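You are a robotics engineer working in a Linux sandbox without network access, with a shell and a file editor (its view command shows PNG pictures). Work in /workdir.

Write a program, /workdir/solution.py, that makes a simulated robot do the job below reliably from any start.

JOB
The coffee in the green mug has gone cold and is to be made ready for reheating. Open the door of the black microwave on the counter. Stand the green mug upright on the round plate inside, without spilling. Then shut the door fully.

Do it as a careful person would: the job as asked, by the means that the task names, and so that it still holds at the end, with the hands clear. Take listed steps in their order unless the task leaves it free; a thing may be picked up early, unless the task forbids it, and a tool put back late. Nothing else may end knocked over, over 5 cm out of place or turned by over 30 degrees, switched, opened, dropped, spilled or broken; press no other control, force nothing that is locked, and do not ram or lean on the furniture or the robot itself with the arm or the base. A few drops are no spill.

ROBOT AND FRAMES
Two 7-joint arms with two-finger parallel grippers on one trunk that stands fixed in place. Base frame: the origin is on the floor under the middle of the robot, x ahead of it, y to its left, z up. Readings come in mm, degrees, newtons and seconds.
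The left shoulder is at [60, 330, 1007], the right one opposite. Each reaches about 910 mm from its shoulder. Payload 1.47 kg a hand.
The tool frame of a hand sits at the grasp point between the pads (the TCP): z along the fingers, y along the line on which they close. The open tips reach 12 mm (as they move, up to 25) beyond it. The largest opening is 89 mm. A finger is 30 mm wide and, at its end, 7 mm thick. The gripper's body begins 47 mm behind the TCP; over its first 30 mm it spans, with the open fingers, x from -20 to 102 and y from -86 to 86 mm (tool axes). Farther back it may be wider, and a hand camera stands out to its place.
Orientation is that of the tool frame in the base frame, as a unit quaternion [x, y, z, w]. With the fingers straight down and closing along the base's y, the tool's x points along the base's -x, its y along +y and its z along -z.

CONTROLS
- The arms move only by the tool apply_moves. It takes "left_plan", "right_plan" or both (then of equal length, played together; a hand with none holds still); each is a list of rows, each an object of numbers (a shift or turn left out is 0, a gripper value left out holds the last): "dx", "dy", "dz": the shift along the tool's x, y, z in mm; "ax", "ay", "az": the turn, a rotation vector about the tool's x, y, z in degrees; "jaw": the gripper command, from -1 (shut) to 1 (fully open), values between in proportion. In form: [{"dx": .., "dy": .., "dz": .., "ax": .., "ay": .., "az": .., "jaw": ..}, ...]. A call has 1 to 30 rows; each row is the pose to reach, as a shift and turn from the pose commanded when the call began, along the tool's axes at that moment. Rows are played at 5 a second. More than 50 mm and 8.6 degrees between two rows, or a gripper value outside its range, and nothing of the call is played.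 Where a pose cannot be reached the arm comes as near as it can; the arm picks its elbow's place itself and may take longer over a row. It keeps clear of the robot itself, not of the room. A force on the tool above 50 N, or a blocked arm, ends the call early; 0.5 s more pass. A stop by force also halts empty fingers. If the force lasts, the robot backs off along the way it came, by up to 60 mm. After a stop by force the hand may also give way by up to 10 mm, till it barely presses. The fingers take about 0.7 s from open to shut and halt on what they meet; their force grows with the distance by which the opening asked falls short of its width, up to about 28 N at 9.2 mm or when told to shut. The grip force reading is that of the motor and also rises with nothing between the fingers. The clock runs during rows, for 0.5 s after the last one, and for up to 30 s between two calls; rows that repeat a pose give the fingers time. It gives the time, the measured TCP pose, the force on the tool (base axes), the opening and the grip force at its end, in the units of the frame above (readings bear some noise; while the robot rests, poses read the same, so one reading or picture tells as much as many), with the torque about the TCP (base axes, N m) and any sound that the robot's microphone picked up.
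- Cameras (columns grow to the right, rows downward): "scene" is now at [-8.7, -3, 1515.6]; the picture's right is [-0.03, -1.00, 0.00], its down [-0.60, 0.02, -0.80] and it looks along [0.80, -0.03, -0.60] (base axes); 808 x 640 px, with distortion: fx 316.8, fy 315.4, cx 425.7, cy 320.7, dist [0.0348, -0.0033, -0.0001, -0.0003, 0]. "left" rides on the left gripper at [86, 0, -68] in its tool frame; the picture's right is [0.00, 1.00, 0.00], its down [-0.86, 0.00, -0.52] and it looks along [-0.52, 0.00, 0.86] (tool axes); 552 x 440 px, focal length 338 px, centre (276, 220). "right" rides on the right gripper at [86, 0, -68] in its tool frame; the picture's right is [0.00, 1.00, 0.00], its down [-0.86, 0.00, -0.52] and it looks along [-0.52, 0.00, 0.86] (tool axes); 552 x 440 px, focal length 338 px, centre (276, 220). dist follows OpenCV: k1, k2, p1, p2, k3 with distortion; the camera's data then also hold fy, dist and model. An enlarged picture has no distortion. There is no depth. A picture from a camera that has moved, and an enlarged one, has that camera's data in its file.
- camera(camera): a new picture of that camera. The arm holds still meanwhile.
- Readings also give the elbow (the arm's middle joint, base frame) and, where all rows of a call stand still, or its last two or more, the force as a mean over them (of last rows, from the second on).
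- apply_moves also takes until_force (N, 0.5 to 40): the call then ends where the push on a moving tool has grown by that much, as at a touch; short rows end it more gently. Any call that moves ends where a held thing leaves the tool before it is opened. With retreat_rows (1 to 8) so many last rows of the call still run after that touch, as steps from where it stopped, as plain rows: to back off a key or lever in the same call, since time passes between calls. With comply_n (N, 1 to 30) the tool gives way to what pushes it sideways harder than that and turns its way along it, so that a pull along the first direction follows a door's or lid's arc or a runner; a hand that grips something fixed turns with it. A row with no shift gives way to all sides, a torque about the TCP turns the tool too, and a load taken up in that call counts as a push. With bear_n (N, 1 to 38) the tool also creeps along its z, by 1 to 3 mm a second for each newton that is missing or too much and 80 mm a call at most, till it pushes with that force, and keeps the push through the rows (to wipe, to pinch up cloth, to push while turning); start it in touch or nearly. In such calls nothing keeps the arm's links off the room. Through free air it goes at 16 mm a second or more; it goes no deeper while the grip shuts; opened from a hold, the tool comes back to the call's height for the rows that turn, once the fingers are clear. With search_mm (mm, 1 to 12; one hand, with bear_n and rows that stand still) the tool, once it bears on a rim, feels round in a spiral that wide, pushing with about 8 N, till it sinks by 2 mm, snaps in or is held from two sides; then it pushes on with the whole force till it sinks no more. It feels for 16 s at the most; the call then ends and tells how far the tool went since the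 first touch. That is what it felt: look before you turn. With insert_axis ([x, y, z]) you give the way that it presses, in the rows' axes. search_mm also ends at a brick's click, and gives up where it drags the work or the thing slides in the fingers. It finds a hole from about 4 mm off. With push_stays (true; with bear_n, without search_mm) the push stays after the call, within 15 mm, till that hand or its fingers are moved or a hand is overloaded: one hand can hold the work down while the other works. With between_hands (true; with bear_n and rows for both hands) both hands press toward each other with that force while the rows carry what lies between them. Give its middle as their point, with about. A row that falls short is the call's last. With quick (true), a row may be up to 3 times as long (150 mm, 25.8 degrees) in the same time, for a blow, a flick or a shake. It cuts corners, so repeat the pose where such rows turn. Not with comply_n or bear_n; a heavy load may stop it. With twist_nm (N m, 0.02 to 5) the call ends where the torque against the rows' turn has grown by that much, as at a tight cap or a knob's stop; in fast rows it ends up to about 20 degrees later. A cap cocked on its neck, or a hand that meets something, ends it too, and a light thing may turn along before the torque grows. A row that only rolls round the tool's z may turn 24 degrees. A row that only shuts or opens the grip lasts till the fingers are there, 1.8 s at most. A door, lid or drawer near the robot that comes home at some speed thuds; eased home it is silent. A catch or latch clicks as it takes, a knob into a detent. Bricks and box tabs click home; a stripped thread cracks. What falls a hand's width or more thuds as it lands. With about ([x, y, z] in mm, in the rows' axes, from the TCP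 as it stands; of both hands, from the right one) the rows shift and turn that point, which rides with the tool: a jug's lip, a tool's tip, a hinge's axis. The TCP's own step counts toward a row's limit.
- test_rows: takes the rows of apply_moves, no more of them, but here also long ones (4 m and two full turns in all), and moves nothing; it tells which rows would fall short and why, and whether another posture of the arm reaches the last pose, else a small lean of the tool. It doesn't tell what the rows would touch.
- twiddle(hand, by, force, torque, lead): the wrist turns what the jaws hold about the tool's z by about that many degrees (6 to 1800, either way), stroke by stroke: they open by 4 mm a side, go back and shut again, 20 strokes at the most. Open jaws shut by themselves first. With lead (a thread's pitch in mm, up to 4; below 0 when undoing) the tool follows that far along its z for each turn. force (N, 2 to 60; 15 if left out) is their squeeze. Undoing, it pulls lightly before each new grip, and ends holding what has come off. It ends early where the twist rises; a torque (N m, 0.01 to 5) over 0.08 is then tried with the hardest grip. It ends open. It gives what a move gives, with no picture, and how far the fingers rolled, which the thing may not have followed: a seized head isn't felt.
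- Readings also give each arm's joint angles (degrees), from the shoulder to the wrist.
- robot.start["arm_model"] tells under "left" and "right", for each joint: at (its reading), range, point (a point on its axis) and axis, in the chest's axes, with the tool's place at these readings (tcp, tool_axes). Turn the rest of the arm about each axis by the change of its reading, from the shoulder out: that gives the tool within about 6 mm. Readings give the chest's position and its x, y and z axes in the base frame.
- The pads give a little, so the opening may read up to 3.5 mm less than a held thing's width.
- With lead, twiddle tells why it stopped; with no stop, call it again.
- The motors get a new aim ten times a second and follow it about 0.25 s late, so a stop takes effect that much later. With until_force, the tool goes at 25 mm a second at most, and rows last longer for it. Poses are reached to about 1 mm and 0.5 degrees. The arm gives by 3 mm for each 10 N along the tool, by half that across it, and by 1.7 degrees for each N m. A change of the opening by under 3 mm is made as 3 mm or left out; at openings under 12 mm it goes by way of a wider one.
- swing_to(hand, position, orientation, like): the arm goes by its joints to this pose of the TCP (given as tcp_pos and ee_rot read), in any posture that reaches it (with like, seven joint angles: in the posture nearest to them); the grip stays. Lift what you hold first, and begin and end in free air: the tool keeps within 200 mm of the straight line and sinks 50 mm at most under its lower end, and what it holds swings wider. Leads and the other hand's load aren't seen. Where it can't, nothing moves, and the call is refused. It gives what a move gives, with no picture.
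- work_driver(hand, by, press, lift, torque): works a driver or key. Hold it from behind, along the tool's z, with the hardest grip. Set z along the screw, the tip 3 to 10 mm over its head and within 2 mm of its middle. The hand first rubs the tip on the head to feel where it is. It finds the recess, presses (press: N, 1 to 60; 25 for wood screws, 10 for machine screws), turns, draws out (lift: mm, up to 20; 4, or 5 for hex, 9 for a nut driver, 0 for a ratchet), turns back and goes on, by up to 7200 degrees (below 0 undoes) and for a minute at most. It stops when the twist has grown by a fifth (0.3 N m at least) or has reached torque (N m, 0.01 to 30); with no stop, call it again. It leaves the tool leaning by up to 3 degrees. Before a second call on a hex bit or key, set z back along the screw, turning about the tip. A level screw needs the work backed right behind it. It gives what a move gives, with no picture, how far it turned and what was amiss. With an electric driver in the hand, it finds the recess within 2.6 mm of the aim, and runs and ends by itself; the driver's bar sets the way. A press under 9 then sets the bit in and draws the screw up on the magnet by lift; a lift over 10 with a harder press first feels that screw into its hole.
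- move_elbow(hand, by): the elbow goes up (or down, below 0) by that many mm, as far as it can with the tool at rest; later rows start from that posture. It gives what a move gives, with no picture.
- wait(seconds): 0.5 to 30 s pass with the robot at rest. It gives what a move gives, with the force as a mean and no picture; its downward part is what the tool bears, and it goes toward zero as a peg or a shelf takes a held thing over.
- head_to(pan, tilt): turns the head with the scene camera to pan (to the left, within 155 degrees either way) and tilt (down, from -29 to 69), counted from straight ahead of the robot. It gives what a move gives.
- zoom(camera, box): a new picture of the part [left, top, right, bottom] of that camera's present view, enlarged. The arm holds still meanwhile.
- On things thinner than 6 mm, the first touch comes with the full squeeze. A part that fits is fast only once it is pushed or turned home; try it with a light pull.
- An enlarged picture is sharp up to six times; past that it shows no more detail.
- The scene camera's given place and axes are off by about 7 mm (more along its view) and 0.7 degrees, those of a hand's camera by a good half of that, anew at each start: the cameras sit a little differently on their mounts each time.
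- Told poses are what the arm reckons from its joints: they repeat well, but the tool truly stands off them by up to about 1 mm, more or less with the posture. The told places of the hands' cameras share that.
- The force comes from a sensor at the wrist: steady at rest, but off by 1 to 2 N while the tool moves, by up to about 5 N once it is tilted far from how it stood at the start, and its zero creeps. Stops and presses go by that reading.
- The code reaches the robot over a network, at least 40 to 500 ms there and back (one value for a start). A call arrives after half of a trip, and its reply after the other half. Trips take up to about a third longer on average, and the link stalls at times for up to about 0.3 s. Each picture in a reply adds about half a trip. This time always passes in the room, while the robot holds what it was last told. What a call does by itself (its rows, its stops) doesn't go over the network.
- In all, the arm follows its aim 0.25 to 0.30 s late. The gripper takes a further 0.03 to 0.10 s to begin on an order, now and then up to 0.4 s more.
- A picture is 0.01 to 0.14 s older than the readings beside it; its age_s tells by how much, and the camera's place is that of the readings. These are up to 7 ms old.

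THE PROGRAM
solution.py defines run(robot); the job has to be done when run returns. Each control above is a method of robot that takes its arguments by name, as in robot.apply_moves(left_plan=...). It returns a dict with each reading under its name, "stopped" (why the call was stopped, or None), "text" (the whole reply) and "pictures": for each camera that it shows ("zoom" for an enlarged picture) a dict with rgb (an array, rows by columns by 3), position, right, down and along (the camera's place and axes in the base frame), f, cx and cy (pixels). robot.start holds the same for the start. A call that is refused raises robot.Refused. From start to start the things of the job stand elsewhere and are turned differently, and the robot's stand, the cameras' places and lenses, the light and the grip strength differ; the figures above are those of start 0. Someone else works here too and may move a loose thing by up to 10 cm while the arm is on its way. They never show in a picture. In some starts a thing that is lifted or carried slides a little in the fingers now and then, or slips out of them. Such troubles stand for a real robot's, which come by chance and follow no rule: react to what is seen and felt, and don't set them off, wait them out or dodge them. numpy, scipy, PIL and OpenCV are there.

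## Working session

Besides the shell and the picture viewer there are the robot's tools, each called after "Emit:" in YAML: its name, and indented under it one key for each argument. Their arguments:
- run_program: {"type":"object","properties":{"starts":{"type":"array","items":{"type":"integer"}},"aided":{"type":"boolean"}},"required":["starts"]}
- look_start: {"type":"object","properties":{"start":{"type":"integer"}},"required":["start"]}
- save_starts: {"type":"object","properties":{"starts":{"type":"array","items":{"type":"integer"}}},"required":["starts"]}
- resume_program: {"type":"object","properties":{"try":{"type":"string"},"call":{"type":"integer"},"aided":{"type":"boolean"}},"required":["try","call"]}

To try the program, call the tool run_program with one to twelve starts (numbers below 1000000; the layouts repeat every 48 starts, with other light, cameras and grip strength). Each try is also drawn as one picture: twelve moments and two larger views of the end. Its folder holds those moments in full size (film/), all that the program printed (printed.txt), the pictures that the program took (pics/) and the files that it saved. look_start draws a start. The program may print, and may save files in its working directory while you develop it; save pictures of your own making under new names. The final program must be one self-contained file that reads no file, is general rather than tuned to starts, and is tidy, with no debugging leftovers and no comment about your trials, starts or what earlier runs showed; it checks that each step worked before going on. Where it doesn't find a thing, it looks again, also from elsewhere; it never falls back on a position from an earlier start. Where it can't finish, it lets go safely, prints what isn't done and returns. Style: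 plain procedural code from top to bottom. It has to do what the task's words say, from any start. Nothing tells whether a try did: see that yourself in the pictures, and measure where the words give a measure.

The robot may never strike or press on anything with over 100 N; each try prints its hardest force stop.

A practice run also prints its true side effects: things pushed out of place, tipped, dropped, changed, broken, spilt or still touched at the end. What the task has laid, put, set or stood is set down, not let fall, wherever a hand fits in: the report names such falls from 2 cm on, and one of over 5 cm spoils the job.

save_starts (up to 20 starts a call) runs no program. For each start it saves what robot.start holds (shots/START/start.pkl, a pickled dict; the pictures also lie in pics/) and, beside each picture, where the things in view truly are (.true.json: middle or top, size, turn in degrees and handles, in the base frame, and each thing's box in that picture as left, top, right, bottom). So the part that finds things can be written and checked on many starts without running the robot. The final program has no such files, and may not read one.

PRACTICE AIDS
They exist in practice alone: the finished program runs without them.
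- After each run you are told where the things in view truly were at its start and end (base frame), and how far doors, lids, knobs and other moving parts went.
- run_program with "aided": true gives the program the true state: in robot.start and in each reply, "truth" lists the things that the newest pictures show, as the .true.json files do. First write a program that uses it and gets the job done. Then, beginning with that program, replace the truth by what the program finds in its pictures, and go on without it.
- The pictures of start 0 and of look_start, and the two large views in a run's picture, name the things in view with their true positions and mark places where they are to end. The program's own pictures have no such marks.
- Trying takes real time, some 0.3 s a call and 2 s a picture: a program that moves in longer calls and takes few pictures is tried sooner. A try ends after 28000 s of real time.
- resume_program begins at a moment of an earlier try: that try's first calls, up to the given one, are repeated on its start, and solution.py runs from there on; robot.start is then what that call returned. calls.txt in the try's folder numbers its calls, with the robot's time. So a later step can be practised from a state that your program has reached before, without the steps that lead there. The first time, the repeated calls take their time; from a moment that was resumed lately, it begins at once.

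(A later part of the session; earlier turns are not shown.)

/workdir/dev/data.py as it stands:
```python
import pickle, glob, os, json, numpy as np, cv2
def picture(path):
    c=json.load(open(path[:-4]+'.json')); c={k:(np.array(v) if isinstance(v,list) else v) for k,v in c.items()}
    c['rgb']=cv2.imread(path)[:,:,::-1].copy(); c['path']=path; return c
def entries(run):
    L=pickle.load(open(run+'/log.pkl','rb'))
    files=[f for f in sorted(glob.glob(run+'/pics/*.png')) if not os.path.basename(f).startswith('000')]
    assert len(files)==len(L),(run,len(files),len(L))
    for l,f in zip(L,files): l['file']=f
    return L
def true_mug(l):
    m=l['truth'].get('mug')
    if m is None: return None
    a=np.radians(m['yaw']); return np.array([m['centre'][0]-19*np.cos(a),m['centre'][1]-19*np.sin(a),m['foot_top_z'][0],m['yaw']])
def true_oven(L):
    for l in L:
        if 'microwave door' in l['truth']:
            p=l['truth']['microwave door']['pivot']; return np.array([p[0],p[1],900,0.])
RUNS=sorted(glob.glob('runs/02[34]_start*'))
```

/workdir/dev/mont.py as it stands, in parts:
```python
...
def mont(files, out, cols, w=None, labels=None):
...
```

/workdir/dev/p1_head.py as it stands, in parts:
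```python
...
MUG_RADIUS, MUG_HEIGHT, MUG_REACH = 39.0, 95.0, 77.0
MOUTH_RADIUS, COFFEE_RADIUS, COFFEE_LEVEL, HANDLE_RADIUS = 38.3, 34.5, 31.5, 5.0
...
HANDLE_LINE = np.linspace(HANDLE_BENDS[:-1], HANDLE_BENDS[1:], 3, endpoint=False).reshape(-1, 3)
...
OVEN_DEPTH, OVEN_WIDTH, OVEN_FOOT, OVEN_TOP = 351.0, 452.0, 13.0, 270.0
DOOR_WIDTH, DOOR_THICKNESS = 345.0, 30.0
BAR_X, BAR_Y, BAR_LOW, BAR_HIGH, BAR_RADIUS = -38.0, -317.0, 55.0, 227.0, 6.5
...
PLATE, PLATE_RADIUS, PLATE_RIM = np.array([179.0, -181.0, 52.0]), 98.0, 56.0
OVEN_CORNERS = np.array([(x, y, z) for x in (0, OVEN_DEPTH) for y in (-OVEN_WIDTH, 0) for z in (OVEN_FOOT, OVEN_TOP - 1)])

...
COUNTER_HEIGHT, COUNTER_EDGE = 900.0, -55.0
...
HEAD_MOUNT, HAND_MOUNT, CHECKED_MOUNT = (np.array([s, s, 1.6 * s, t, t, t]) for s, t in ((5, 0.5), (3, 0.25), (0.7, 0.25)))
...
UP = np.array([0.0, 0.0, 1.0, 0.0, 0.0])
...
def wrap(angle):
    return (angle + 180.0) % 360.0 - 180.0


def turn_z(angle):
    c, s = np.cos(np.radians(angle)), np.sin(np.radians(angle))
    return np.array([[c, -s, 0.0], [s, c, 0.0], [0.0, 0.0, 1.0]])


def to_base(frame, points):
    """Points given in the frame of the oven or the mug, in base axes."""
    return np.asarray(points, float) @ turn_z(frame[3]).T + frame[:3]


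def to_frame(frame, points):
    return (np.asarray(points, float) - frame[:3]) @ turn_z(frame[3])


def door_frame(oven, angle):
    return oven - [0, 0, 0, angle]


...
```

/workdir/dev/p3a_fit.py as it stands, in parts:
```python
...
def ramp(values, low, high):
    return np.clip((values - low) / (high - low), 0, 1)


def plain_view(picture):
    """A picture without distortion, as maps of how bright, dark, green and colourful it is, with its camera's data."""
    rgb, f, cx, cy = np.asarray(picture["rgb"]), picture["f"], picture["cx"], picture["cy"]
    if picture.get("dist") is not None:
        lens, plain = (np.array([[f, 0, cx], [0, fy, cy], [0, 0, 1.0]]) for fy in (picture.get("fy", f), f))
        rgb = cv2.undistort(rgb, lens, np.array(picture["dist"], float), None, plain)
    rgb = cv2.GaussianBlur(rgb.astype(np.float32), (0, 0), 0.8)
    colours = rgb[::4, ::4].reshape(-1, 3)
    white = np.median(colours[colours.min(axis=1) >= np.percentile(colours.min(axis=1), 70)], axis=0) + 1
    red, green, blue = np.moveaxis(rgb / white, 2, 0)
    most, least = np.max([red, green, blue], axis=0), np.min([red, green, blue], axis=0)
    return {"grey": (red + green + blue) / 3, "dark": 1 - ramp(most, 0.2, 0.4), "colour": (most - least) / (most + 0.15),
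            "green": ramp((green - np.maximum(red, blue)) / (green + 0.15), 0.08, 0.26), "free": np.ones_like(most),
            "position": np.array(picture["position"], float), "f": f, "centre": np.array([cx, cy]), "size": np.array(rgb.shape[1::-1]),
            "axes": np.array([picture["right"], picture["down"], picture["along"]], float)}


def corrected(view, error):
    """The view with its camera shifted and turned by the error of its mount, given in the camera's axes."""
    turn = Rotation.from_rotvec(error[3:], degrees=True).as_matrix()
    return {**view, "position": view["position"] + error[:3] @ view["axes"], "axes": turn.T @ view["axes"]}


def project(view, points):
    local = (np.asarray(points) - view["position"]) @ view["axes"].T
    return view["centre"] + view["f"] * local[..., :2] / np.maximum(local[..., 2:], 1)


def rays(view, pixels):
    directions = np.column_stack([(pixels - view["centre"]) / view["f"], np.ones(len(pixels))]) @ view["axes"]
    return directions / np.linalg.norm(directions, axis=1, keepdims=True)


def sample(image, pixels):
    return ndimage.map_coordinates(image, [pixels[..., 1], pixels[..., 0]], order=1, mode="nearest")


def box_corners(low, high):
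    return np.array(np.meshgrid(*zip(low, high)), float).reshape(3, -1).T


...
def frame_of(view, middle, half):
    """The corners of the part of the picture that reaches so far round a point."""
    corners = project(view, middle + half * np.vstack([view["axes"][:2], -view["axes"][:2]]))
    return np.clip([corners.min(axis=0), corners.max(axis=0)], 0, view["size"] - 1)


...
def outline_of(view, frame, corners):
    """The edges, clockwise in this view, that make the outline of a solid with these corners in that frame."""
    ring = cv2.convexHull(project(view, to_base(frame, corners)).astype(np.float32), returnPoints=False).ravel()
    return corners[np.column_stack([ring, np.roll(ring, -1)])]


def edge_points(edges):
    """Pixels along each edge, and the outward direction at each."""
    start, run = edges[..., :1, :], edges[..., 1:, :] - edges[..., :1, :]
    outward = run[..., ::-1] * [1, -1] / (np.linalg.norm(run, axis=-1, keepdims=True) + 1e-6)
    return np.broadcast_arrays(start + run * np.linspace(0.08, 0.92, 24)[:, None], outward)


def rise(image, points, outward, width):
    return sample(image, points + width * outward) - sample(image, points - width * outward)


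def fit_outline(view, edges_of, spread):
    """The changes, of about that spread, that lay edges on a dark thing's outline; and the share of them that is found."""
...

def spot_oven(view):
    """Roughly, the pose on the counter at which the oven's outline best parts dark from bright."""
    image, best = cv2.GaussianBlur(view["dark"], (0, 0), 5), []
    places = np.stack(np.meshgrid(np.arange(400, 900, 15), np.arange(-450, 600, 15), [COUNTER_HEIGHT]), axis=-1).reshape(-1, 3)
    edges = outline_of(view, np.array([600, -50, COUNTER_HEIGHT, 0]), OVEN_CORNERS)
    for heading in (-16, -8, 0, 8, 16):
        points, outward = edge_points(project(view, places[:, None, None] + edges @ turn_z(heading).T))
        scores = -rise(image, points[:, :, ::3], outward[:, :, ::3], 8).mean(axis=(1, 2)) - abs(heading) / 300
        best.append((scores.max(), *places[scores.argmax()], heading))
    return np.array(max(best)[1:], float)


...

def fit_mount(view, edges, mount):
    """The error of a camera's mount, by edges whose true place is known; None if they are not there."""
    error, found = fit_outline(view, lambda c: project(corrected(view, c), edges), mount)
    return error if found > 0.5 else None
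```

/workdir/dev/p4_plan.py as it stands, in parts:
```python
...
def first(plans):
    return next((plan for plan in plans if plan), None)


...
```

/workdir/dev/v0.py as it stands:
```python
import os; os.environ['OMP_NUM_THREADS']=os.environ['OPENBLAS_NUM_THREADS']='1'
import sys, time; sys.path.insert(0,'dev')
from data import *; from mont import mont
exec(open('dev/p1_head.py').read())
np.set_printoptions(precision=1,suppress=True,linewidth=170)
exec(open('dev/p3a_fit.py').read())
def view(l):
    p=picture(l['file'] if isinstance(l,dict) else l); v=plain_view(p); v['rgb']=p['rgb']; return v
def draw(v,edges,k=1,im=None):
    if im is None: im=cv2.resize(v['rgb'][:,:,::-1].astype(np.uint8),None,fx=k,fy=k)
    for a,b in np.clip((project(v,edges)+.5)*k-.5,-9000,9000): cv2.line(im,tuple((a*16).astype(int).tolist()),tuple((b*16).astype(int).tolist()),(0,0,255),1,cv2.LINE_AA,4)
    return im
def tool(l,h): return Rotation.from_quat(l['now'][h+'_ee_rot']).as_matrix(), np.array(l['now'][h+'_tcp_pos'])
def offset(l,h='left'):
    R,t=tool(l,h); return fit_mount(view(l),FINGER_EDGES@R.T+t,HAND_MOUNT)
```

```bash
cd /workdir; python3 - <<'E'
def sub(f,a,b):
    s=open(f).read(); assert s.count(a)==1,(f,a,s.count(a)); open(f,'w').write(s.replace(a,b))
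sub('dev/p1_head.py','for x in (0, OVEN_DEPTH) for y','for x in (1.5, OVEN_DEPTH) for y')
s=open('dev/p3a_fit.py').read()
s=s[:s.index('def spot_oven')]
s+='''def fit_mount(view, edges, mount):
    """The error of a camera's mount, by edges whose true place is known; None if they are not there."""
    error, found = fit_outline(view, lambda c: project(corrected(view, c), edges), mount)
    return error if found > 0.5 else None


def oven_edges(view, oven):
    """The shut oven's outline, without the upright edge that the bar and the dials break."""
    edges = outline_of(view, oven, OVEN_CORNERS)
    return edges[(edges[:, :, :2] != OVEN_CORNERS[0, :2]).any(axis=(1, 2))]


def oven_guesses(view):
    """For some headings, the place on the counter at which the oven's outline best parts dark from bright."""
    image, guesses = cv2.GaussianBlur(view["dark"], (0, 0), 4), []
    places = np.stack(np.meshgrid(np.arange(400, 900, 12), np.arange(-450, 600, 12), [COUNTER_HEIGHT]), axis=-1).reshape(-1, 3)
    edges = outline_of(view, np.array([600, -50, COUNTER_HEIGHT, 0]), OVEN_CORNERS)
    for heading in (-18, -12, -6, 0, 6, 12, 18):
        points, outward = edge_points(project(view, places[:, None, None] + edges @ turn_z(heading).T))
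        guesses.append(np.r_[places[rise(image, points[:, :, ::3], outward[:, :, ::3], 6).mean(axis=(1, 2)).argmin()], heading])
    return guesses


def fit_oven(view, guesses, mount):
    """The oven's pose, near one of the guesses, for a camera whose mount is off by about so much; None if it is not there."""
    best, most = None, 0.55
    for guess in guesses:
        edges = oven_edges(view, guess)
        changes, found = fit_outline(view, lambda c: project(corrected(view, c[4:]), to_base(guess + c[:4], edges)),
                                     np.r_[30, 30, 0.1, 4, mount])
        if found > most:
            best, most = guess + changes[:4], found
    return best


def fit_door(view, oven, angles):
    """Of these angles, the one at which the dark door and its bright bar match best; None if they match at none."""
    image, slab = cv2.GaussianBlur(view["grey"], (0, 0), 0.8), box_corners((1.5, -DOOR_WIDTH, OVEN_FOOT), (DOOR_THICKNESS, 0, OVEN_TOP))
    low, high = np.array([[BAR_X, BAR_Y, BAR_LOW], [BAR_X, BAR_Y, BAR_HIGH]])
    slides, scores = np.arange(-8, 8.1)[:, None, None, None], []
    for angle in angles:
        door = door_frame(oven, angle)
        across = np.cross(to_frame(door, view["position"]) - high, UP[:3])
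        across *= BAR_RADIUS / np.linalg.norm(across)
        bar = np.array([(low + across, high + across), (high - across, low - across)])
        edges = np.vstack([bar, outline_of(view, door, slab)]) + slides * [0, 1, 0]
        contrast = rise(image, *edge_points(project(view, to_base(door, edges))), 2.5).mean(axis=-1)
        scores.append(contrast.sum(axis=1).max())
    best = int(np.argmax(scores))
    DOORLOG.append((scores[best], scores))
    return angles[best] if scores[best] > 0.3 and 0 < best < len(angles) - 1 else None


# ---------------------------------------------------------------- fitting the mug

def mug_evidence(view, middle, half, count):
    """About so many rays round a point, with their spacing there and how green, dark and unhidden each looks."""
    low, high = frame_of(view, middle, half)
    spacing = max(np.sqrt((high - low).prod() / count), 1.0)
    pixels = np.stack(np.meshgrid(*(np.arange(a, b + 1, spacing) for a, b in zip(low, high))), axis=-1).reshape(-1, 2)
    green, dark, free = (sample(cv2.GaussianBlur(view[name], (0, 0), spacing / 2), pixels) for name in ("green", "dark", "free"))
    return {"eye": view["position"], "rays": rays(view, pixels), "soft": spacing * np.linalg.norm(middle - view["position"]) / view["f"],
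            "green": green, "dark": dark * (1 - green), "free": np.maximum(free, green)}


def mug_parts(evidence, mug, handle=True):
    """For each ray, how much it would show of the mug's green glaze, of its white inside and of the coffee."""
    eye, directions, soft = to_frame(mug, evidence["eye"]), evidence["rays"] @ turn_z(mug[3]), evidence["soft"]
    slope = directions[:, :2] / np.minimum(directions[:, 2:], -1e-3)

    def inside(radius, height):
        return ramp(radius - np.hypot(*(eye[:2, None] + slope.T * (height - eye[2]))), -soft, soft)

    nearest = eye[2] - slope @ eye[:2] / np.maximum((slope ** 2).sum(axis=1), 1e-9)
    glaze, mouth = inside(MUG_RADIUS, np.clip(nearest, 4, MUG_HEIGHT - 2)), inside(MOUTH_RADIUS, MUG_HEIGHT - 0.5)
    coffee = np.minimum(inside(COFFEE_RADIUS, COFFEE_LEVEL), inside(COFFEE_RADIUS, MUG_HEIGHT))
    if handle:
        line = HANDLE_LINE - eye
        misses = np.sqrt(np.abs(((line ** 2).sum(axis=1) - (directions @ line.T) ** 2).min(axis=1)))
        glaze = np.maximum(glaze, ramp(HANDLE_RADIUS - misses, -soft, soft))
    return np.maximum(glaze - mouth, 0), np.maximum(mouth - coffee, 0), coffee


def mug_score(evidence, mug, handle=True):
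    glaze, white, coffee = mug_parts(evidence, mug, handle)
    green, dark = evidence["green"], evidence["dark"]
    return evidence["free"] @ (glaze * (2 * green - 1) + coffee * (1.5 * dark - 1) + white * (0.5 - 1.5 * (green + dark)))


def mug_misfit(evidence, mug):
    glaze, white, coffee = mug_parts(evidence, mug)
    return np.r_[evidence["free"] * (glaze - evidence["green"]), evidence["free"] * (white + coffee) * (coffee - evidence["dark"])]


def fit_mug(view, guess, reach):
    """The pose of the upright mug within reach of the guess and at about its height; None if it is not there."""
    evidence = mug_evidence(view, guess[:3] + 50 * UP[:3], reach + 85, 2500)
    shifts = np.arange(-reach, reach + 1, 10)
    mug = max((guess + [x, y, 0, 0] for x in shifts for y in shifts), key=lambda pose: mug_score(evidence, pose, False))
    evidence, turns = mug_evidence(view, mug[:3] + 50 * UP[:3], 95, 6000), np.arange(-180, 180, 5)
    for _ in range(2):
        change = optimize.least_squares(lambda c: np.r_[mug_misfit(evidence, mug + c), mug[2] + c[2] - guess[2]], np.zeros(4), max_nfev=12).x
        scores = np.array([mug_score(evidence, np.r_[mug[:3] + change[:3], guess[3] + turn]) for turn in turns])
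        # Where the body hides the handle many headings match alike; the one nearest the guess is kept.
        mug = np.r_[mug[:3] + change[:3], guess[3] + turns[np.argmax(scores - np.abs(turns) / 45)]]
    mug += optimize.least_squares(lambda c: np.r_[mug_misfit(evidence, mug + c), mug[2] + c[2] - guess[2], c[3] / 10], np.zeros(4), max_nfev=12).x
    glaze, white, coffee = (part * evidence["free"] for part in mug_parts(evidence, mug))
    agree = [glaze @ evidence["green"], white @ (1 - evidence["green"] - evidence["dark"]), coffee @ evidence["dark"]]
    MUGLOG.append([round(float(a / (p.sum() + 1e-6)), 2) for a, p in zip(agree, (glaze, white, coffee))] + [round(float(p.sum())) for p in (glaze, white, coffee)])
    if agree[0] < 25 or any(amount < 0.6 * part.sum() - 15 for amount, part in zip(agree, (glaze, white, coffee))):
        return None
    return np.r_[mug[:3], wrap(mug[3])]


def mug_guesses(view, oven):
    """Places on the counter or on the oven at which a green patch of the picture could be the mug, the largest first."""
    _, _, patches, middles = cv2.connectedComponentsWithStats((view["green"] > 0.6).astype(np.uint8))
    guesses = []
    for k in 1 + np.argsort(-patches[1:, cv2.CC_STAT_AREA])[:12]:
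        ray = rays(view, middles[k][None])[0]
        for level, (low, high) in ((0, ((-110, -40), (480, 1100))), (OVEN_TOP, ((-40, -OVEN_WIDTH - 40), (OVEN_DEPTH + 40, 40)))):
            distance = (oven[2] + level + 45 - view["position"][2]) / min(ray[2], -1e-3)
            place = view["position"] + distance * ray - 45 * UP[:3]
            area, local = patches[k, cv2.CC_STAT_AREA] * (distance / view["f"]) ** 2, to_frame(oven, place)[:2]
            if distance > 0 and 600 < area < 20000 and (low < local).all() and (local < high).all():
                guesses.append(np.r_[place, np.degrees(np.arctan2(-ray[1], -ray[0]))])
    return guesses
'''
open('dev/p3a_fit.py','w').write(s)
E
echo "DOORLOG=[]; MUGLOG=[]
def mask_fingers(v,l,h):
    R,t=tool(l,h); w=l['now'][h+'_grip_width']/2
    for s in(-1,1): cover(v,np.vstack([box_corners((-17,s*(w-2),-20),(17,s*(w+10),15)),box_corners((-17,s*(w-2),-45),(17,s*(w+30),-25))])@R.T+t)" >> dev/v0.py
cat > dev/t8.py <<'E'
exec(open('dev/v0.py').read())
rng=np.random.default_rng(int(sys.argv[1])); D={}; tt=[]
for run in RUNS[int(sys.argv[1])%2::2]:
    L=entries(run); o=true_oven(L); off={'left':(offset(L[2])+offset(L[4]))/2,'right':np.zeros(6)}
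    v0=view(L[0]); b=fit_oven(v0,oven_guesses(v0),HEAD_MOUNT); v1=view(L[1]); c=fit_oven(v1,[b],HEAD_MOUNT); g=fit_oven(corrected(view(L[4]),off['left']),[c],CHECKED_MOUNT)
    he=fit_mount(v1,to_base(g,oven_edges(v1,g)),HEAD_MOUNT); G=mug_guesses(corrected(view(L[5]),he),g); m=true_mug(L[5])
    z=fit_mug(corrected(view(L[6]),he),G[0],30); print(run[5:],'oven',c-o,g-o,'n',len(G),(G[0]-m)[:2],None if z is None else np.r_[(z-m)[:3],wrap(z[3]-m[3])],MUGLOG[-1][:3])
    for l in L:
        m=true_mug(l); h=l['camera']
        if l['tag']!='mug' or m is None: continue
        v=corrected(view(l),off[h]); mask_fingers(v,l,h); p=l['pose'][h]; held=l['now'][h+'_grip_width']<85; d=np.linalg.norm(p[:3]-m[:3]-[0,0,55])
        gs=m+rng.uniform(-1,1,4)*([4,4,2,10] if held else [70,70,2,60]); t=time.time(); z=fit_mug(v,gs,0 if held else 110); tt.append(time.time()-t)
        if z is None: print('  none',l['file'],MUGLOG[-1]); continue
        e=np.r_[turn_z(p[3]).T@(z-m)[:3],wrap(z[3]-m[3])]
        if abs(e[3])>4 or (h=='left' and np.abs(e[:3]).max()>6): print('  bad',l['file'][-14:],e,MUGLOG[-1],held,round(d),p[4].round())
        D.setdefault((h,'oven' if 930<m[2]<1000 else 'steep' if p[4]>15 else 'level',0 if held else 1 if d<85 else 2 if d<125 else 3),[]).append(np.r_[e,MUGLOG[-1][:3]])
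for k in sorted(D): A=np.array(D[k]); print(k,len(A),A[:,:4].mean(0),A[:,:4].std(0),(A[:,4:].min(0)*100).round())
print(np.mean(tt),np.max(tt))
E
python3 dev/t8.py 0 > /tmp/a & python3 dev/t8.py 1 > /tmp/b; wait; cat /tmp/a /tmp/b
```

```text
023_start0 oven [-14.6  -9.1   0.    0.6] [-0.3  0.4  0.   0.2] n 1 [-16.6  -1.9] [   4.4    2.4   -0.3 -157.3] [0.94, 0.96, 0.0]
  none runs/023_start0/pics/023_left.png [0.44, 0.95, 0.93, 119, 479, 505]
  none runs/023_start0/pics/026_left.png [0.39, 0.94, 0.94, 137, 732, 429]
  none runs/023_start0/pics/043_left.png [0.3, 0.95, 0.94, 139, 717, 419]
  bad /123_right.png [  8.5   4.1  -0.6 -54.7] [0.92, 0.93, 0.0, 1185, 323, 0] False 102 3.0
024_start1 oven [-9.5  2.4 -0.   0.2] [-0.9  0.9  0.  -0. ] n 1 [-14.6  -1.7] [ 4.8 -0.6 -0.6 -2. ] [0.92, 0.97, 0.0]
  bad /102_right.png [ -0.5   1.8  -3.5 -56.3] [0.89, 0.99, 0.0, 1002, 301, 0] False 102 3.0
024_start27 oven [ -3.9 -11.3  -0.   -1. ] [ 0.8 -1.7 -0.   0. ] n 1 [-15.3 -14.3] [ 1.3 -4.7 -0.6 -0.1] [0.93, 0.96, 0.0]
  bad /104_right.png [ -1.5   1.   -2.  -56. ] [0.9, 0.98, 0.0, 1056, 313, 0] False 103 3.0
024_start3 oven [ 2.7  1.9 -0.  -0.1] [-1.3  0.1  0.   0.1] n 1 [-18.4  -8.5] [   4.2   -0.9   -0.5 -166.6] [0.92, 0.98, 0.0]
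  bad /126_right.png [  5.1  -2.4  -1.2 -59.2] [0.91, 0.97, 0.0, 1072, 300, 0] False 102 3.0
024_start42 oven [-10.4   8.4   0.    0.2] [0.5 0.7 0.  0.2] n 1 [-17.3  -0.7] [   7.7    1.8   -0.8 -177.2] [0.87, 0.98, 0.0]
  none runs/024_start42/pics/026_left.png [0.0, 1.0, 0.0, 3, 489, 0]
  bad /127_right.png [  5.5  -2.1  -1.2 -56.7] [0.91, 0.95, 0.0, 1115, 286, 0] False 105 2.0
024_start5 oven [-13.3   7.    0.   -0.1] [ 0.3 -1.2  0.   0.2] n 1 [-15.3  -3.3] [   7.3   -2.5   -0.5 -131.1] [0.92, 0.98, 0.0]
  none runs/024_start5/pics/028_left.png [0.33, 0.93, 0.95, 142, 829, 401]
  bad /124_right.png [ 0.8 -0.3 -2.9 58.1] [0.91, 0.97, 0.0, 1115, 340, 0] False 104 3.0
024_start7 oven [ 1.1 12.4 -0.   0.5] [1.7 0.3 0.  0.1] n 1 [-17.9  -3.9] [ 6.8  0.3 -0.8  0.4] [0.89, 0.96, 0.44]
  bad /106_right.png [  9.    2.9  -1.8 -56.3] [0.92, 0.95, 0.0, 1151, 305, 0] False 102 3.0
('left', 'level', 0) 7 [ 0.7  0.5  0.3 -0. ] [0.5 1.2 0.5 0.4] [70. 89. 97.]
('left', 'level', 1) 7 [ 2.9  1.  -0.4 -0.1] [0.9 1.6 0.5 0.4] [88. 97.  0.]
('left', 'level', 2) 14 [ 2.1  1.   0.  -0.5] [1.7 1.4 0.7 0.5] [91. 96.  0.]
('left', 'level', 3) 7 [ 2.2  1.  -1.  -0.4] [1.6 1.4 1.  0.3] [81. 93. 90.]
('left', 'steep', 0) 4 [1.8 0.1 0.1 0. ] [0.4 0.6 0.6 0.2] [77. 93. 96.]
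('left', 'steep', 1) 3 [ 1.4  0.5 -0.9  0.2] [0.3 0.5 0.9 0.3] [54. 92. 94.]
('left', 'steep', 2) 6 [ 2.5  0.6 -0.2 -0.1] [0.9 0.5 0.9 0.4] [57. 94. 93.]
('left', 'steep', 3) 2 [ 2.   0.4  0.7 -0.3] [0.4 0.2 0.1 0. ] [55. 94. 93.]
('right', 'level', 0) 7 [-1.1  0.2 -0.   0.9] [3.1 2.6 1.  0.8] [85. 87. 96.]
('right', 'level', 1) 7 [-0.1  0.6 -0.2  0.4] [2.6 2.2 1.6 0.4] [91. 96.  0.]
('right', 'level', 2) 14 [-0.5  0.8 -0.2 -0.4] [2.9 2.1 1.5 0.8] [91. 94.  0.]
('right', 'oven', 2) 7 [  3.8   0.7  -1.9 -40.2] [ 3.9  2.3  0.9 40.1] [89. 93.  0.]
0.5367795599831475 0.6541273593902588
023_start4 oven [-3.3  4.6 -0.   0.5] [-0.9 -0.9 -0.   0.2] n 1 [-19.1 -10.4] [   1.6   -1.2   -0.4 -148.5] [0.93, 0.97, 0.0]
  none runs/023_start4/pics/023_left.png [0.42, 0.95, 0.93, 121, 482, 506]
  none runs/023_start4/pics/026_left.png [0.38, 0.94, 0.94, 148, 722, 422]
  none runs/023_start4/pics/043_left.png [0.43, 0.94, 0.94, 149, 715, 423]
  bad /122_right.png [ 6.7 -2.9 -3.4 58.5] [0.88, 0.99, 0.0, 1030, 297, 0] False 104 3.0
024_start16 oven [ 1.9 -4.1 -0.  -0.4] [-0.8 -0.5 -0.   0. ] n 1 [-13.7 -15.9] [  3.5  -2.2  -0.6 -23.9] [0.9, 0.98, 0.0]
  bad /102_right.png [ 4.2 -2.2 -1.4 52.3] [0.93, 0.95, 0.0, 1128, 329, 0] False 103 3.0
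024_start28 oven [-8.9  8.4  0.   0.8] [-2.8  0.6  0.   0.1] n 1 [-24.6  -1.8] [  1.1   1.1  -0.7 -14.3] [0.87, 0.98, 0.13]
  bad /125_right.png [ 1.9 -5.4 -2.2 52.2] [0.92, 0.96, 0.0, 1175, 327, 0] False 104 3.0
024_start37 oven [-5.  -4.8 -0.  -0.4] [3.3 0.7 0.  0.2] n 1 [-16.8   5.2] [ 8.2  1.8 -0.9  0.8] [0.89, 0.99, 0.0]
  none runs/024_start37/pics/032_left.png [0.21, 0.94, 0.96, 16, 859, 665]
  none runs/024_start37/pics/047_left.png [0.21, 0.94, 0.95, 17, 821, 656]
  bad /137_right.png [ 2.8  0.7 -1.1 54.8] [0.91, 0.97, 0.0, 1119, 314, 0] False 103 3.0
024_start43 oven [-8.9 -2.9  0.  -0.6] [ 1.8  0.3  0.  -0.2] n 1 [-15.4 -11.3] [ 7.8  0.1 -0.6  0.1] [0.9, 0.98, 0.0]
  bad /101_right.png [ 2.3 -6.2  1.  50.1] [0.94, 0.92, 0.0, 1220, 325, 0] False 102 3.0
024_start6 oven [-5.9 -2.   0.  -0.6] [ 0.5 -1.6  0.  -0.1] n 1 [-18.5  -9.4] [ 4.9 -2.9 -0.7  0.5] [0.9, 0.99, 0.0]
  bad /103_right.png [ 9.8  1.1  2.1 78.7] [0.94, 0.91, 0.0, 1251, 316, 0] False 102 3.0
024_start9 oven [-5.6 -1.4  0.  -0.3] [-0.9 -0.   0.   0.1] n 1 [-21.3  -8.4] [  2.8  -2.8  -0.4 -25.2] [0.92, 0.98, 0.0]
  bad /102_right.png [ 6.7  1.  -3.5 58.2] [0.91, 0.96, 0.0, 1079, 296, 0] False 103 3.0
('left', 'level', 0) 8 [ 0.1 -1.2  0.4  0.5] [0.8 0.7 0.9 1.1] [70. 88. 97.]
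('left', 'level', 1) 8 [ 2.3 -1.3 -0.4 -0.1] [1.  1.2 0.7 0.5] [85. 97.  0.]
('left', 'level', 2) 17 [ 1.8 -0.9 -0.2  0.3] [1.  1.1 0.8 0.5] [89. 96.  0.]
('left', 'level', 3) 7 [ 1.  -1.3 -0.9  0.5] [1.3 0.8 1.1 0.4] [81. 93. 91.]
('left', 'steep', 0) 1 [ 1.6  0.1 -0.5  0.3] [0. 0. 0. 0.] [79. 96. 96.]
('left', 'steep', 1) 3 [0.5 0.2 0.6 0.3] [0.8 0.3 0.4 0.2] [54. 96. 94.]
('left', 'steep', 2) 3 [-0.2  0.6 -1.3  0.1] [0.4 0.3 0.6 0.2] [65. 96. 94.]
('left', 'steep', 3) 2 [ 0.7  0.8  0.4 -0.1] [0.3 0.1 0.7 0. ] [59. 97. 90.]
('right', 'level', 0) 7 [-0.5 -0.8  0.3  0.3] [3.1 2.4 2.2 0.4] [88. 89. 97.]
('right', 'level', 1) 7 [ 0.5 -0.7  0.9  0.1] [2.7 2.4 2.4 0.8] [92. 95.  0.]
('right', 'level', 2) 14 [ 0.4 -0.5  0.5  0.5] [2.7 2.8 2.1 0.8] [92. 93.  0.]
('right', 'oven', 2) 7 [ 4.9 -2.  -1.2 57.8] [2.7 2.8 2.  9. ] [88. 91.  0.]
0.5297724691669593 0.6342639923095703
```

```bash
cd /workdir; cat > dev/t1.py <<'E'
exec(open('dev/v0.py').read())
ims=[]
for f in ['024_start42/pics/026_left','023_start0/pics/043_left','024_start6/pics/103_right','023_start0/pics/123_right']:
    v=view('runs/'+f+'.png')
    ims.append(np.hstack([v['rgb'][:,:,::-1],(np.dstack([v['dark']*.5,v['green'],0*v['green']])*255).astype(np.uint8)]))
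mont(ims,'dev/m1.png',2,800)
E
python3 dev/t1.py
```

```text
(no output)
```

View /workdir/dev/m1.png

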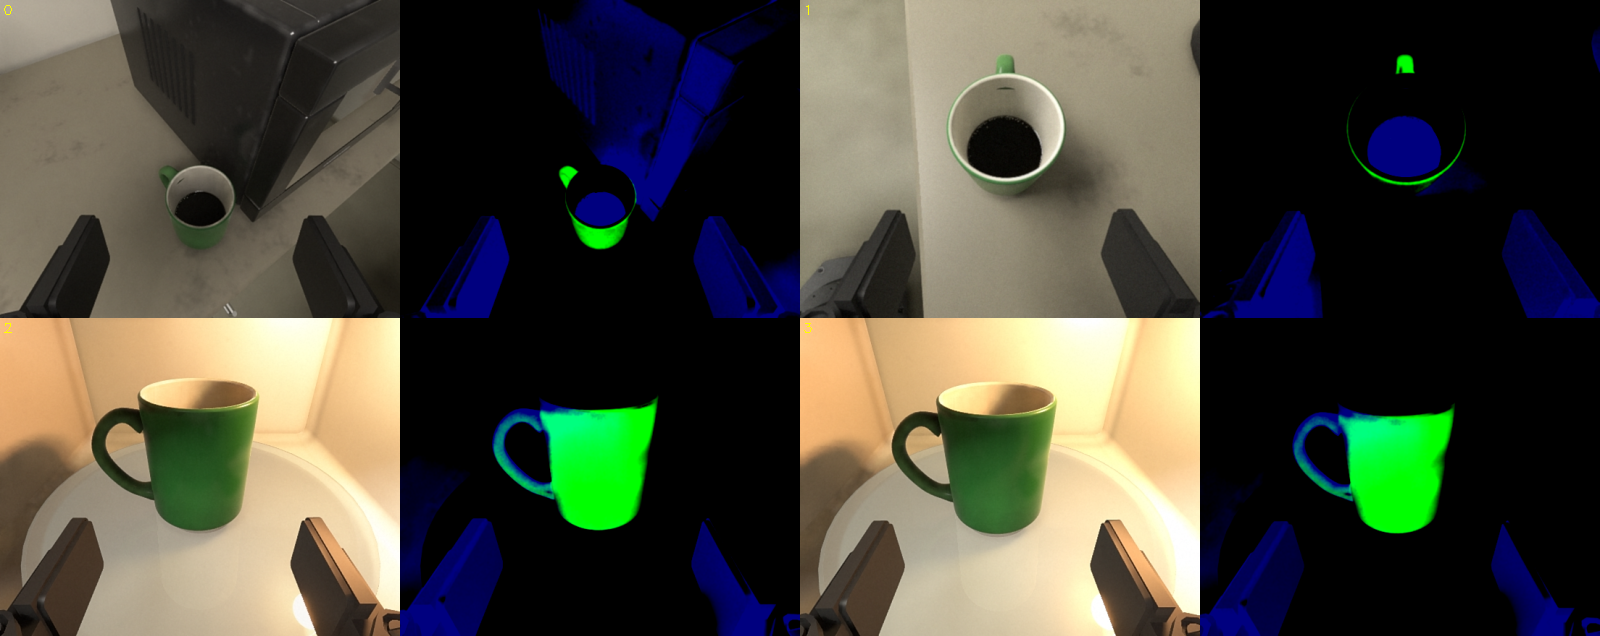

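```bash
cd /workdir; python3 - <<'E'
def sub(f,a,b):
    s=open(f).read(); assert s.count(a)==1,(f,a,s.count(a)); open(f,'w').write(s.replace(a,b))
f='dev/p3a_fit.py'
sub(f,'ramp((green - np.maximum(red, blue)) / (green + 0.15), 0.08, 0.26)','ramp((green - np.maximum(0.75 * red + 0.25 * blue, blue)) / (green + 0.15), 0.07, 0.25)')
sub(f,'(glaze * (2 * green - 1) + coffee * (1.5 * dark - 1) + white * (0.5 - 1.5 * (green + dark)))','(glaze * (2 * green - 0.6) + coffee * (2 * dark - 1) - 2 * white * (green + dark))')
sub(f,'''    agree = [glaze @ evidence["green"], white @ (1 - evidence["green"] - evidence["dark"]), coffee @ evidence["dark"]]
    MUGLOG.append([round(float(a / (p.sum() + 1e-6)), 2) for a, p in zip(agree, (glaze, white, coffee))] + [round(float(p.sum())) for p in (glaze, white, coffee)])
    if agree[0] < 25 or any(amount < 0.6 * part.sum() - 15 for amount, part in zip(agree, (glaze, white, coffee))):
        return None
''','''    coloured, plain = glaze @ evidence["green"] + coffee @ evidence["dark"], white @ (1 - evidence["green"] - evidence["dark"])
    MUGLOG.append([round(float(a), 2) for a in (coloured / ((glaze + coffee).sum() + 1e-6), plain / (white.sum() + 1e-6), coloured / 1000)])
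    if coloured < max(0.6 * (glaze + coffee).sum(), 150) or plain < max(0.7 * white.sum(), 30):
        return None
''')
E
python3 dev/t8.py 0 > /tmp/a & python3 dev/t8.py 1 > /tmp/b; wait; cat /tmp/a /tmp/b | grep -v ' oven \['
cat > dev/t9.py <<'E'
exec(open('dev/v0.py').read())
rng=np.random.default_rng(0)
for run in RUNS:
    L=entries(run); o=true_oven(L); out=run[5:]
    for l in L:
        if l['tag']=='door':
            a=l['truth']['microwave door']['now']; v=view(l); t=time.time(); z=fit_door(v,o,a+rng.uniform(-3,3)+np.arange(-8,8,.1)); t=time.time()-t
            sc=np.array(DOORLOG[-1][1]); k=sc.argmax(); sec=np.r_[sc[:max(k-15,0)],sc[k+15:]].max()
            out+=f' | {a:.0f}: {99 if z is None else z-a:.1f} {sc[k]:.2f}/{sec:.2f}'
    print(out,round(t,2))
E
python3 dev/t9.py
```

```text
('left', 'level', 0) 7 [0.7 0.5 0.4 0.1] [0.5 1.2 0.5 0.3] [82. 89. 68.]
('left', 'level', 1) 7 [ 2.7  0.9 -0.3 -0.1] [0.9 1.5 0.5 0.4] [89. 97. 96.]
('left', 'level', 2) 14 [ 2.   0.9  0.1 -0.5] [1.6 1.3 0.7 0.5] [ 92.  96. 108.]
('left', 'level', 3) 7 [ 2.   0.9 -0.8 -0.4] [1.6 1.4 0.9 0.3] [85. 92. 80.]
('left', 'steep', 0) 4 [1.8 0.1 0.1 0. ] [0.4 0.6 0.6 0.2] [94. 93. 74.]
('left', 'steep', 1) 4 [ 1.5  0.5 -0.5 -0.1] [0.3 0.4 1.  0.5] [80. 92. 44.]
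('left', 'steep', 2) 8 [ 2.1  0.5 -0.3 -0.1] [1.  0.5 0.9 0.4] [79. 94. 45.]
('left', 'steep', 3) 4 [ 1.6  0.4 -0.2 -0.1] [0.8 0.3 1.2 0.2] [82. 91. 53.]
('right', 'level', 0) 7 [-1.1  0.1  0.1  0.9] [3.  2.6 1.1 0.7] [91. 87. 67.]
('right', 'level', 1) 7 [-0.2  0.5 -0.1  0.3] [2.6 2.2 1.6 0.4] [ 92.  96. 110.]
('right', 'level', 2) 14 [-0.6  0.7 -0.  -0.5] [2.9 2.1 1.5 0.8] [ 92.  94. 101.]
('right', 'oven', 2) 7 [ 3.7  0.4 -1.7  1.1] [3.7 2.3 1.1 0.8] [83. 93. 97.]
0.5328142166137695 0.6433403491973877
('left', 'level', 0) 8 [ 0.2 -1.2  0.4  0.4] [0.8 0.7 0.8 1.1] [83. 88. 63.]
('left', 'level', 1) 8 [ 2.1 -1.3 -0.3 -0.1] [0.9 1.1 0.7 0.4] [87. 97. 94.]
('left', 'level', 2) 17 [ 1.7 -1.  -0.   0.3] [1.  1.1 0.8 0.5] [91. 96. 89.]
('left', 'level', 3) 7 [ 0.9 -1.3 -0.7  0.5] [1.3 0.8 1.1 0.4] [85. 93. 79.]
('left', 'steep', 0) 3 [0.  0.6 0.1 1. ] [1.1 0.4 0.6 1.2] [93. 94. 63.]
('left', 'steep', 1) 3 [0.5 0.2 0.6 0.2] [0.8 0.3 0.4 0.2] [90. 95. 50.]
('left', 'steep', 2) 5 [ 0.3  0.1 -1.   0.1] [0.8 0.8 0.9 0.2] [80. 94. 46.]
('left', 'steep', 3) 3 [ 0.6  0.5 -0.3 -0.1] [0.2 0.5 1.2 0.1] [84. 94. 53.]
('right', 'level', 0) 7 [-0.5 -0.8  0.4  0.3] [3.1 2.3 2.3 0.3] [91. 88. 75.]
('right', 'level', 1) 7 [ 0.4 -0.8  1.1  0.1] [2.7 2.4 2.4 0.8] [ 93.  94. 107.]
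('right', 'level', 2) 14 [ 0.2 -0.5  0.6  0.5] [2.7 2.8 2.1 0.8] [ 92.  93. 106.]
('right', 'oven', 2) 7 [ 4.4 -1.9 -0.8  0.5] [2.7 2.9 2.3 0.9] [ 86.  90. 102.]
0.5224499836396636 0.6484823226928711
023_start0 | 0: 3.2 0.62/0.59 | 86: 1.5 0.69/0.45 | 86: 1.4 0.72/0.47 | 0: 2.7 0.84/0.73 0.08
023_start4 | 0: -1.4 0.64/0.55 | 86: -2.4 0.74/0.69 | 86: -5.8 1.01/0.99 | -0: -1.1 0.80/0.58 0.09
024_start1 | 0: -1.2 1.02/0.66 | 86: -1.6 0.45/0.33 | 86: -1.6 0.44/0.32 | 0: -1.2 0.89/0.52 0.08
024_start16 | 0: 2.8 1.14/0.80 | 86: -0.4 0.52/0.37 | 86: -0.4 0.52/0.36 | 0: 2.2 0.93/0.62 0.08
024_start27 | 0: -1.5 0.69/0.66 | 86: -3.9 0.91/0.84 | 86: -2.4 0.90/0.86 | -0: -1.5 0.80/0.68 0.08
024_start28 | 0: -0.7 1.09/0.67 | 86: -1.6 1.01/0.95 | 86: -1.6 1.03/0.91 | -0: -0.5 1.02/0.63 0.09
024_start3 | 0: 6.7 0.65/0.60 | 86: 0.4 0.60/0.47 | 86: 0.4 0.59/0.45 | -0: 2.4 0.79/0.61 0.08
024_start37 | 0: 0.2 1.29/1.13 | 86: -0.8 0.51/0.39 | 86: -0.8 0.48/0.43 | 0: -0.7 0.91/0.80 0.07
024_start42 | 0: -0.7 0.99/0.92 | 86: -0.1 0.60/0.42 | 86: 0.1 0.65/0.43 | -0: -0.7 0.84/0.63 0.08
024_start43 | 0: -1.2 0.83/0.67 | 86: -0.6 0.52/0.43 | 86: -0.7 0.54/0.44 | 0: -1.0 0.75/0.71 0.08
024_start5 | 0: 2.6 1.42/1.09 | 86: 0.0 0.88/0.45 | 86: 0.1 0.90/0.46 | -0: 1.6 1.17/0.93 0.09
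024_start6 | 0: 0.4 1.12/0.71 | 86: 0.7 0.78/0.53 | 86: 0.9 0.74/0.50 | 0: 0.8 1.27/0.74 0.08
024_start7 | 0: -1.5 0.67/0.52 | 86: -2.9 0.80/0.62 | 86: -5.8 0.67/0.55 | -0: -1.6 0.75/0.72 0.08
024_start9 | 0: 1.8 0.99/0.92 | 86: -0.3 0.93/0.56 | 86: -0.2 0.94/0.53 | -0: 1.5 1.06/0.86 0.09
```

```bash
cd /workdir; cat > dev/t1.py <<'E'
exec(open('dev/v0.py').read())
ims=[]
for run in ['runs/024_start3','runs/023_start4','runs/024_start7','runs/024_start1']:
    L=entries(run); o=true_oven(L); D=[l for l in L if l['tag']=='door']
    for l in (D[0],D[2]):
        v=view(l); v['rgb']=(255*(v['rgb']/255)**.65).astype(np.uint8); door=door_frame(o,l['truth']['microwave door']['now'])
        E=outline_of(v,door,box_corners((1.5,-DOOR_WIDTH,OVEN_FOOT),(DOOR_THICKNESS,0,OVEN_TOP)))
        E=np.vstack([E]+[[[(BAR_X,BAR_Y+s,BAR_LOW),(BAR_X,BAR_Y+s,BAR_HIGH)]] for s in(-6.5,6.5)])
        ims.append(draw(v,to_base(door,E)))
mont(ims[::2]+ims[1::2],'dev/m1.png',4,480)
E
python3 dev/t1.py
```

```text
(no output)
```

View /workdir/dev/m1.png

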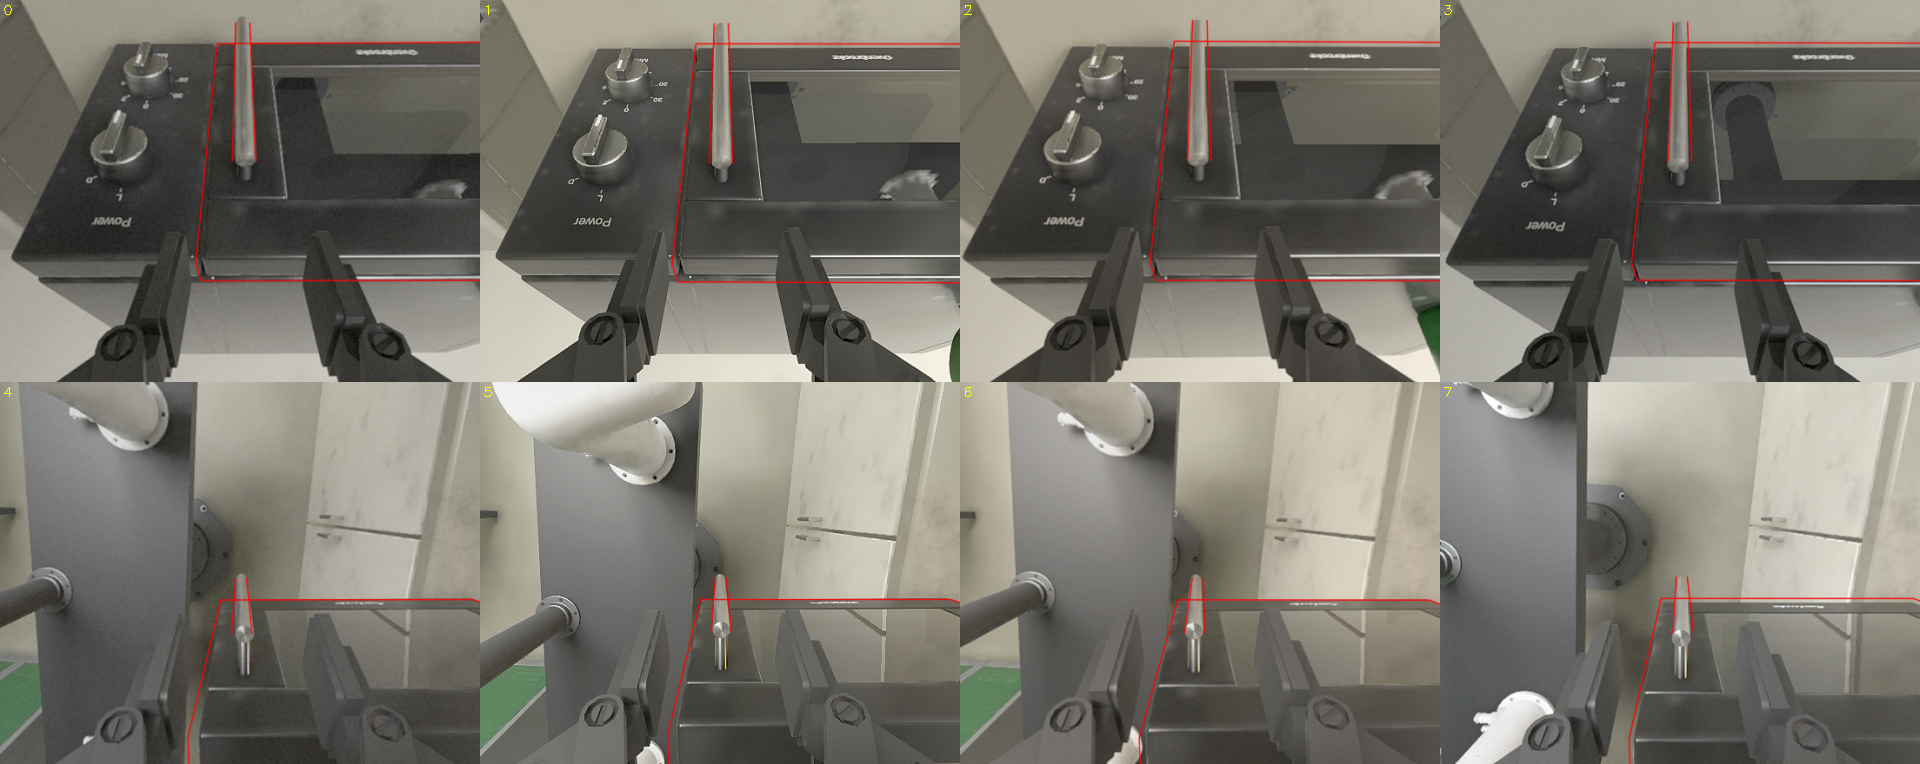

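```bash
cd /workdir; python3 - <<'E'
s=open('dev/p3a_fit.py').read()
a=s.index('def fit_door'); b=s.index('# ---------------------------------------------------------------- fitting the mug')
s=s[:a]+'''def fit_door(view, oven, angles):
    """Of these angles, the one at which the door's dark lower edge and its bright bar match best; None if they match at none."""
    lower = np.array([[(1.5, -300, OVEN_FOOT), (1.5, -120, OVEN_FOOT)]])
    left = np.array([[(BAR_X, BAR_Y - BAR_RADIUS, BAR_HIGH - 90), (BAR_X, BAR_Y - BAR_RADIUS, BAR_HIGH)]])
    bar = np.vstack([left, left[:, ::-1] + [0, 2 * BAR_RADIUS, 0]]) + np.arange(-8, 8.1)[:, None, None, None] * [0, 1, 0]
    scores = []
    for angle in angles:
        edge, sides = (rise(view["grey"], *edge_points(project(view, to_base(door_frame(oven, angle), edges))), width).mean(axis=(-1, -2)).max()
                       for edges, width in ((lower, 1.5), (bar, 4)))
        scores.append(max(edge, 0) * np.clip(sides, 0, 0.1))
    best = int(np.argmax(scores))
    DOORLOG.append((scores[best], scores))
    return angles[best] if scores[best] > 0.003 and 0 < best < len(angles) - 1 else None


'''+s[b:]
open('dev/p3a_fit.py','w').write(s)
E
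sed -i 's/np.arange(-8,8,.1)/np.arange(-20,20,.1)/; s/{sc\[k\]:.2f}\/{sec:.2f}/{sc[k]*10:.2f}\/{sec*10:.2f}/' dev/t9.py; python3 dev/t9.py
```

```text
023_start0 | 0: 1.0 0.36/0.27 | 86: 1.1 0.39/0.23 | 86: 1.2 0.35/0.20 | 0: 1.1 0.35/0.27 0.09
023_start4 | 0: -1.1 0.42/0.13 | 86: 0.2 0.39/0.19 | 86: 0.2 0.38/0.19 | -0: -1.2 0.42/0.12 0.08
024_start1 | 0: -1.4 0.39/0.10 | 86: -1.5 0.34/0.04 | 86: -1.5 0.34/0.05 | 0: -1.4 0.39/0.10 0.09
024_start16 | 0: 0.0 0.48/0.14 | 86: -0.4 0.40/0.12 | 86: -0.6 0.37/0.08 | 0: 0.1 0.46/0.16 0.09
024_start27 | 0: -1.5 0.27/0.10 | 86: -1.7 0.28/0.04 | 86: -1.8 0.27/0.08 | -0: -1.5 0.27/0.09 0.08
024_start28 | 0: -0.3 0.50/0.16 | 86: -1.1 0.37/0.05 | 86: -1.1 0.36/0.06 | -0: -0.2 0.49/0.15 0.08
024_start3 | 0: 0.1 0.48/0.18 | 86: 0.2 0.41/0.17 | 86: 0.3 0.43/0.12 | -0: 0.1 0.48/0.19 0.09
024_start37 | 0: -1.0 0.39/0.14 | 86: -1.0 0.35/0.08 | 86: -0.9 0.37/0.13 | 0: -1.0 0.40/0.16 0.09
024_start42 | 0: -1.1 0.43/0.13 | 86: -0.1 0.43/0.11 | 86: -0.0 0.44/0.12 | -0: -1.0 0.44/0.10 0.08
024_start43 | 0: 0.3 0.42/0.14 | 86: -0.6 0.32/0.08 | 86: -0.7 0.32/0.07 | 0: 0.3 0.42/0.16 0.09
024_start5 | 0: 0.7 0.49/0.23 | 86: 0.0 0.48/0.14 | 86: 0.1 0.50/0.16 | -0: 0.8 0.48/0.24 0.08
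024_start6 | 0: 0.5 0.49/0.26 | 86: 0.4 0.37/0.15 | 86: 0.4 0.40/0.14 | 0: 0.7 0.48/0.27 0.09
024_start7 | 0: -1.4 0.37/0.12 | 86: -0.2 0.37/0.15 | 86: 0.0 0.38/0.14 | -0: -1.5 0.36/0.11 0.09
024_start9 | 0: -0.8 0.42/0.11 | 86: -0.4 0.47/0.09 | 86: -0.3 0.47/0.17 | -0: -0.9 0.41/0.12 0.08
```

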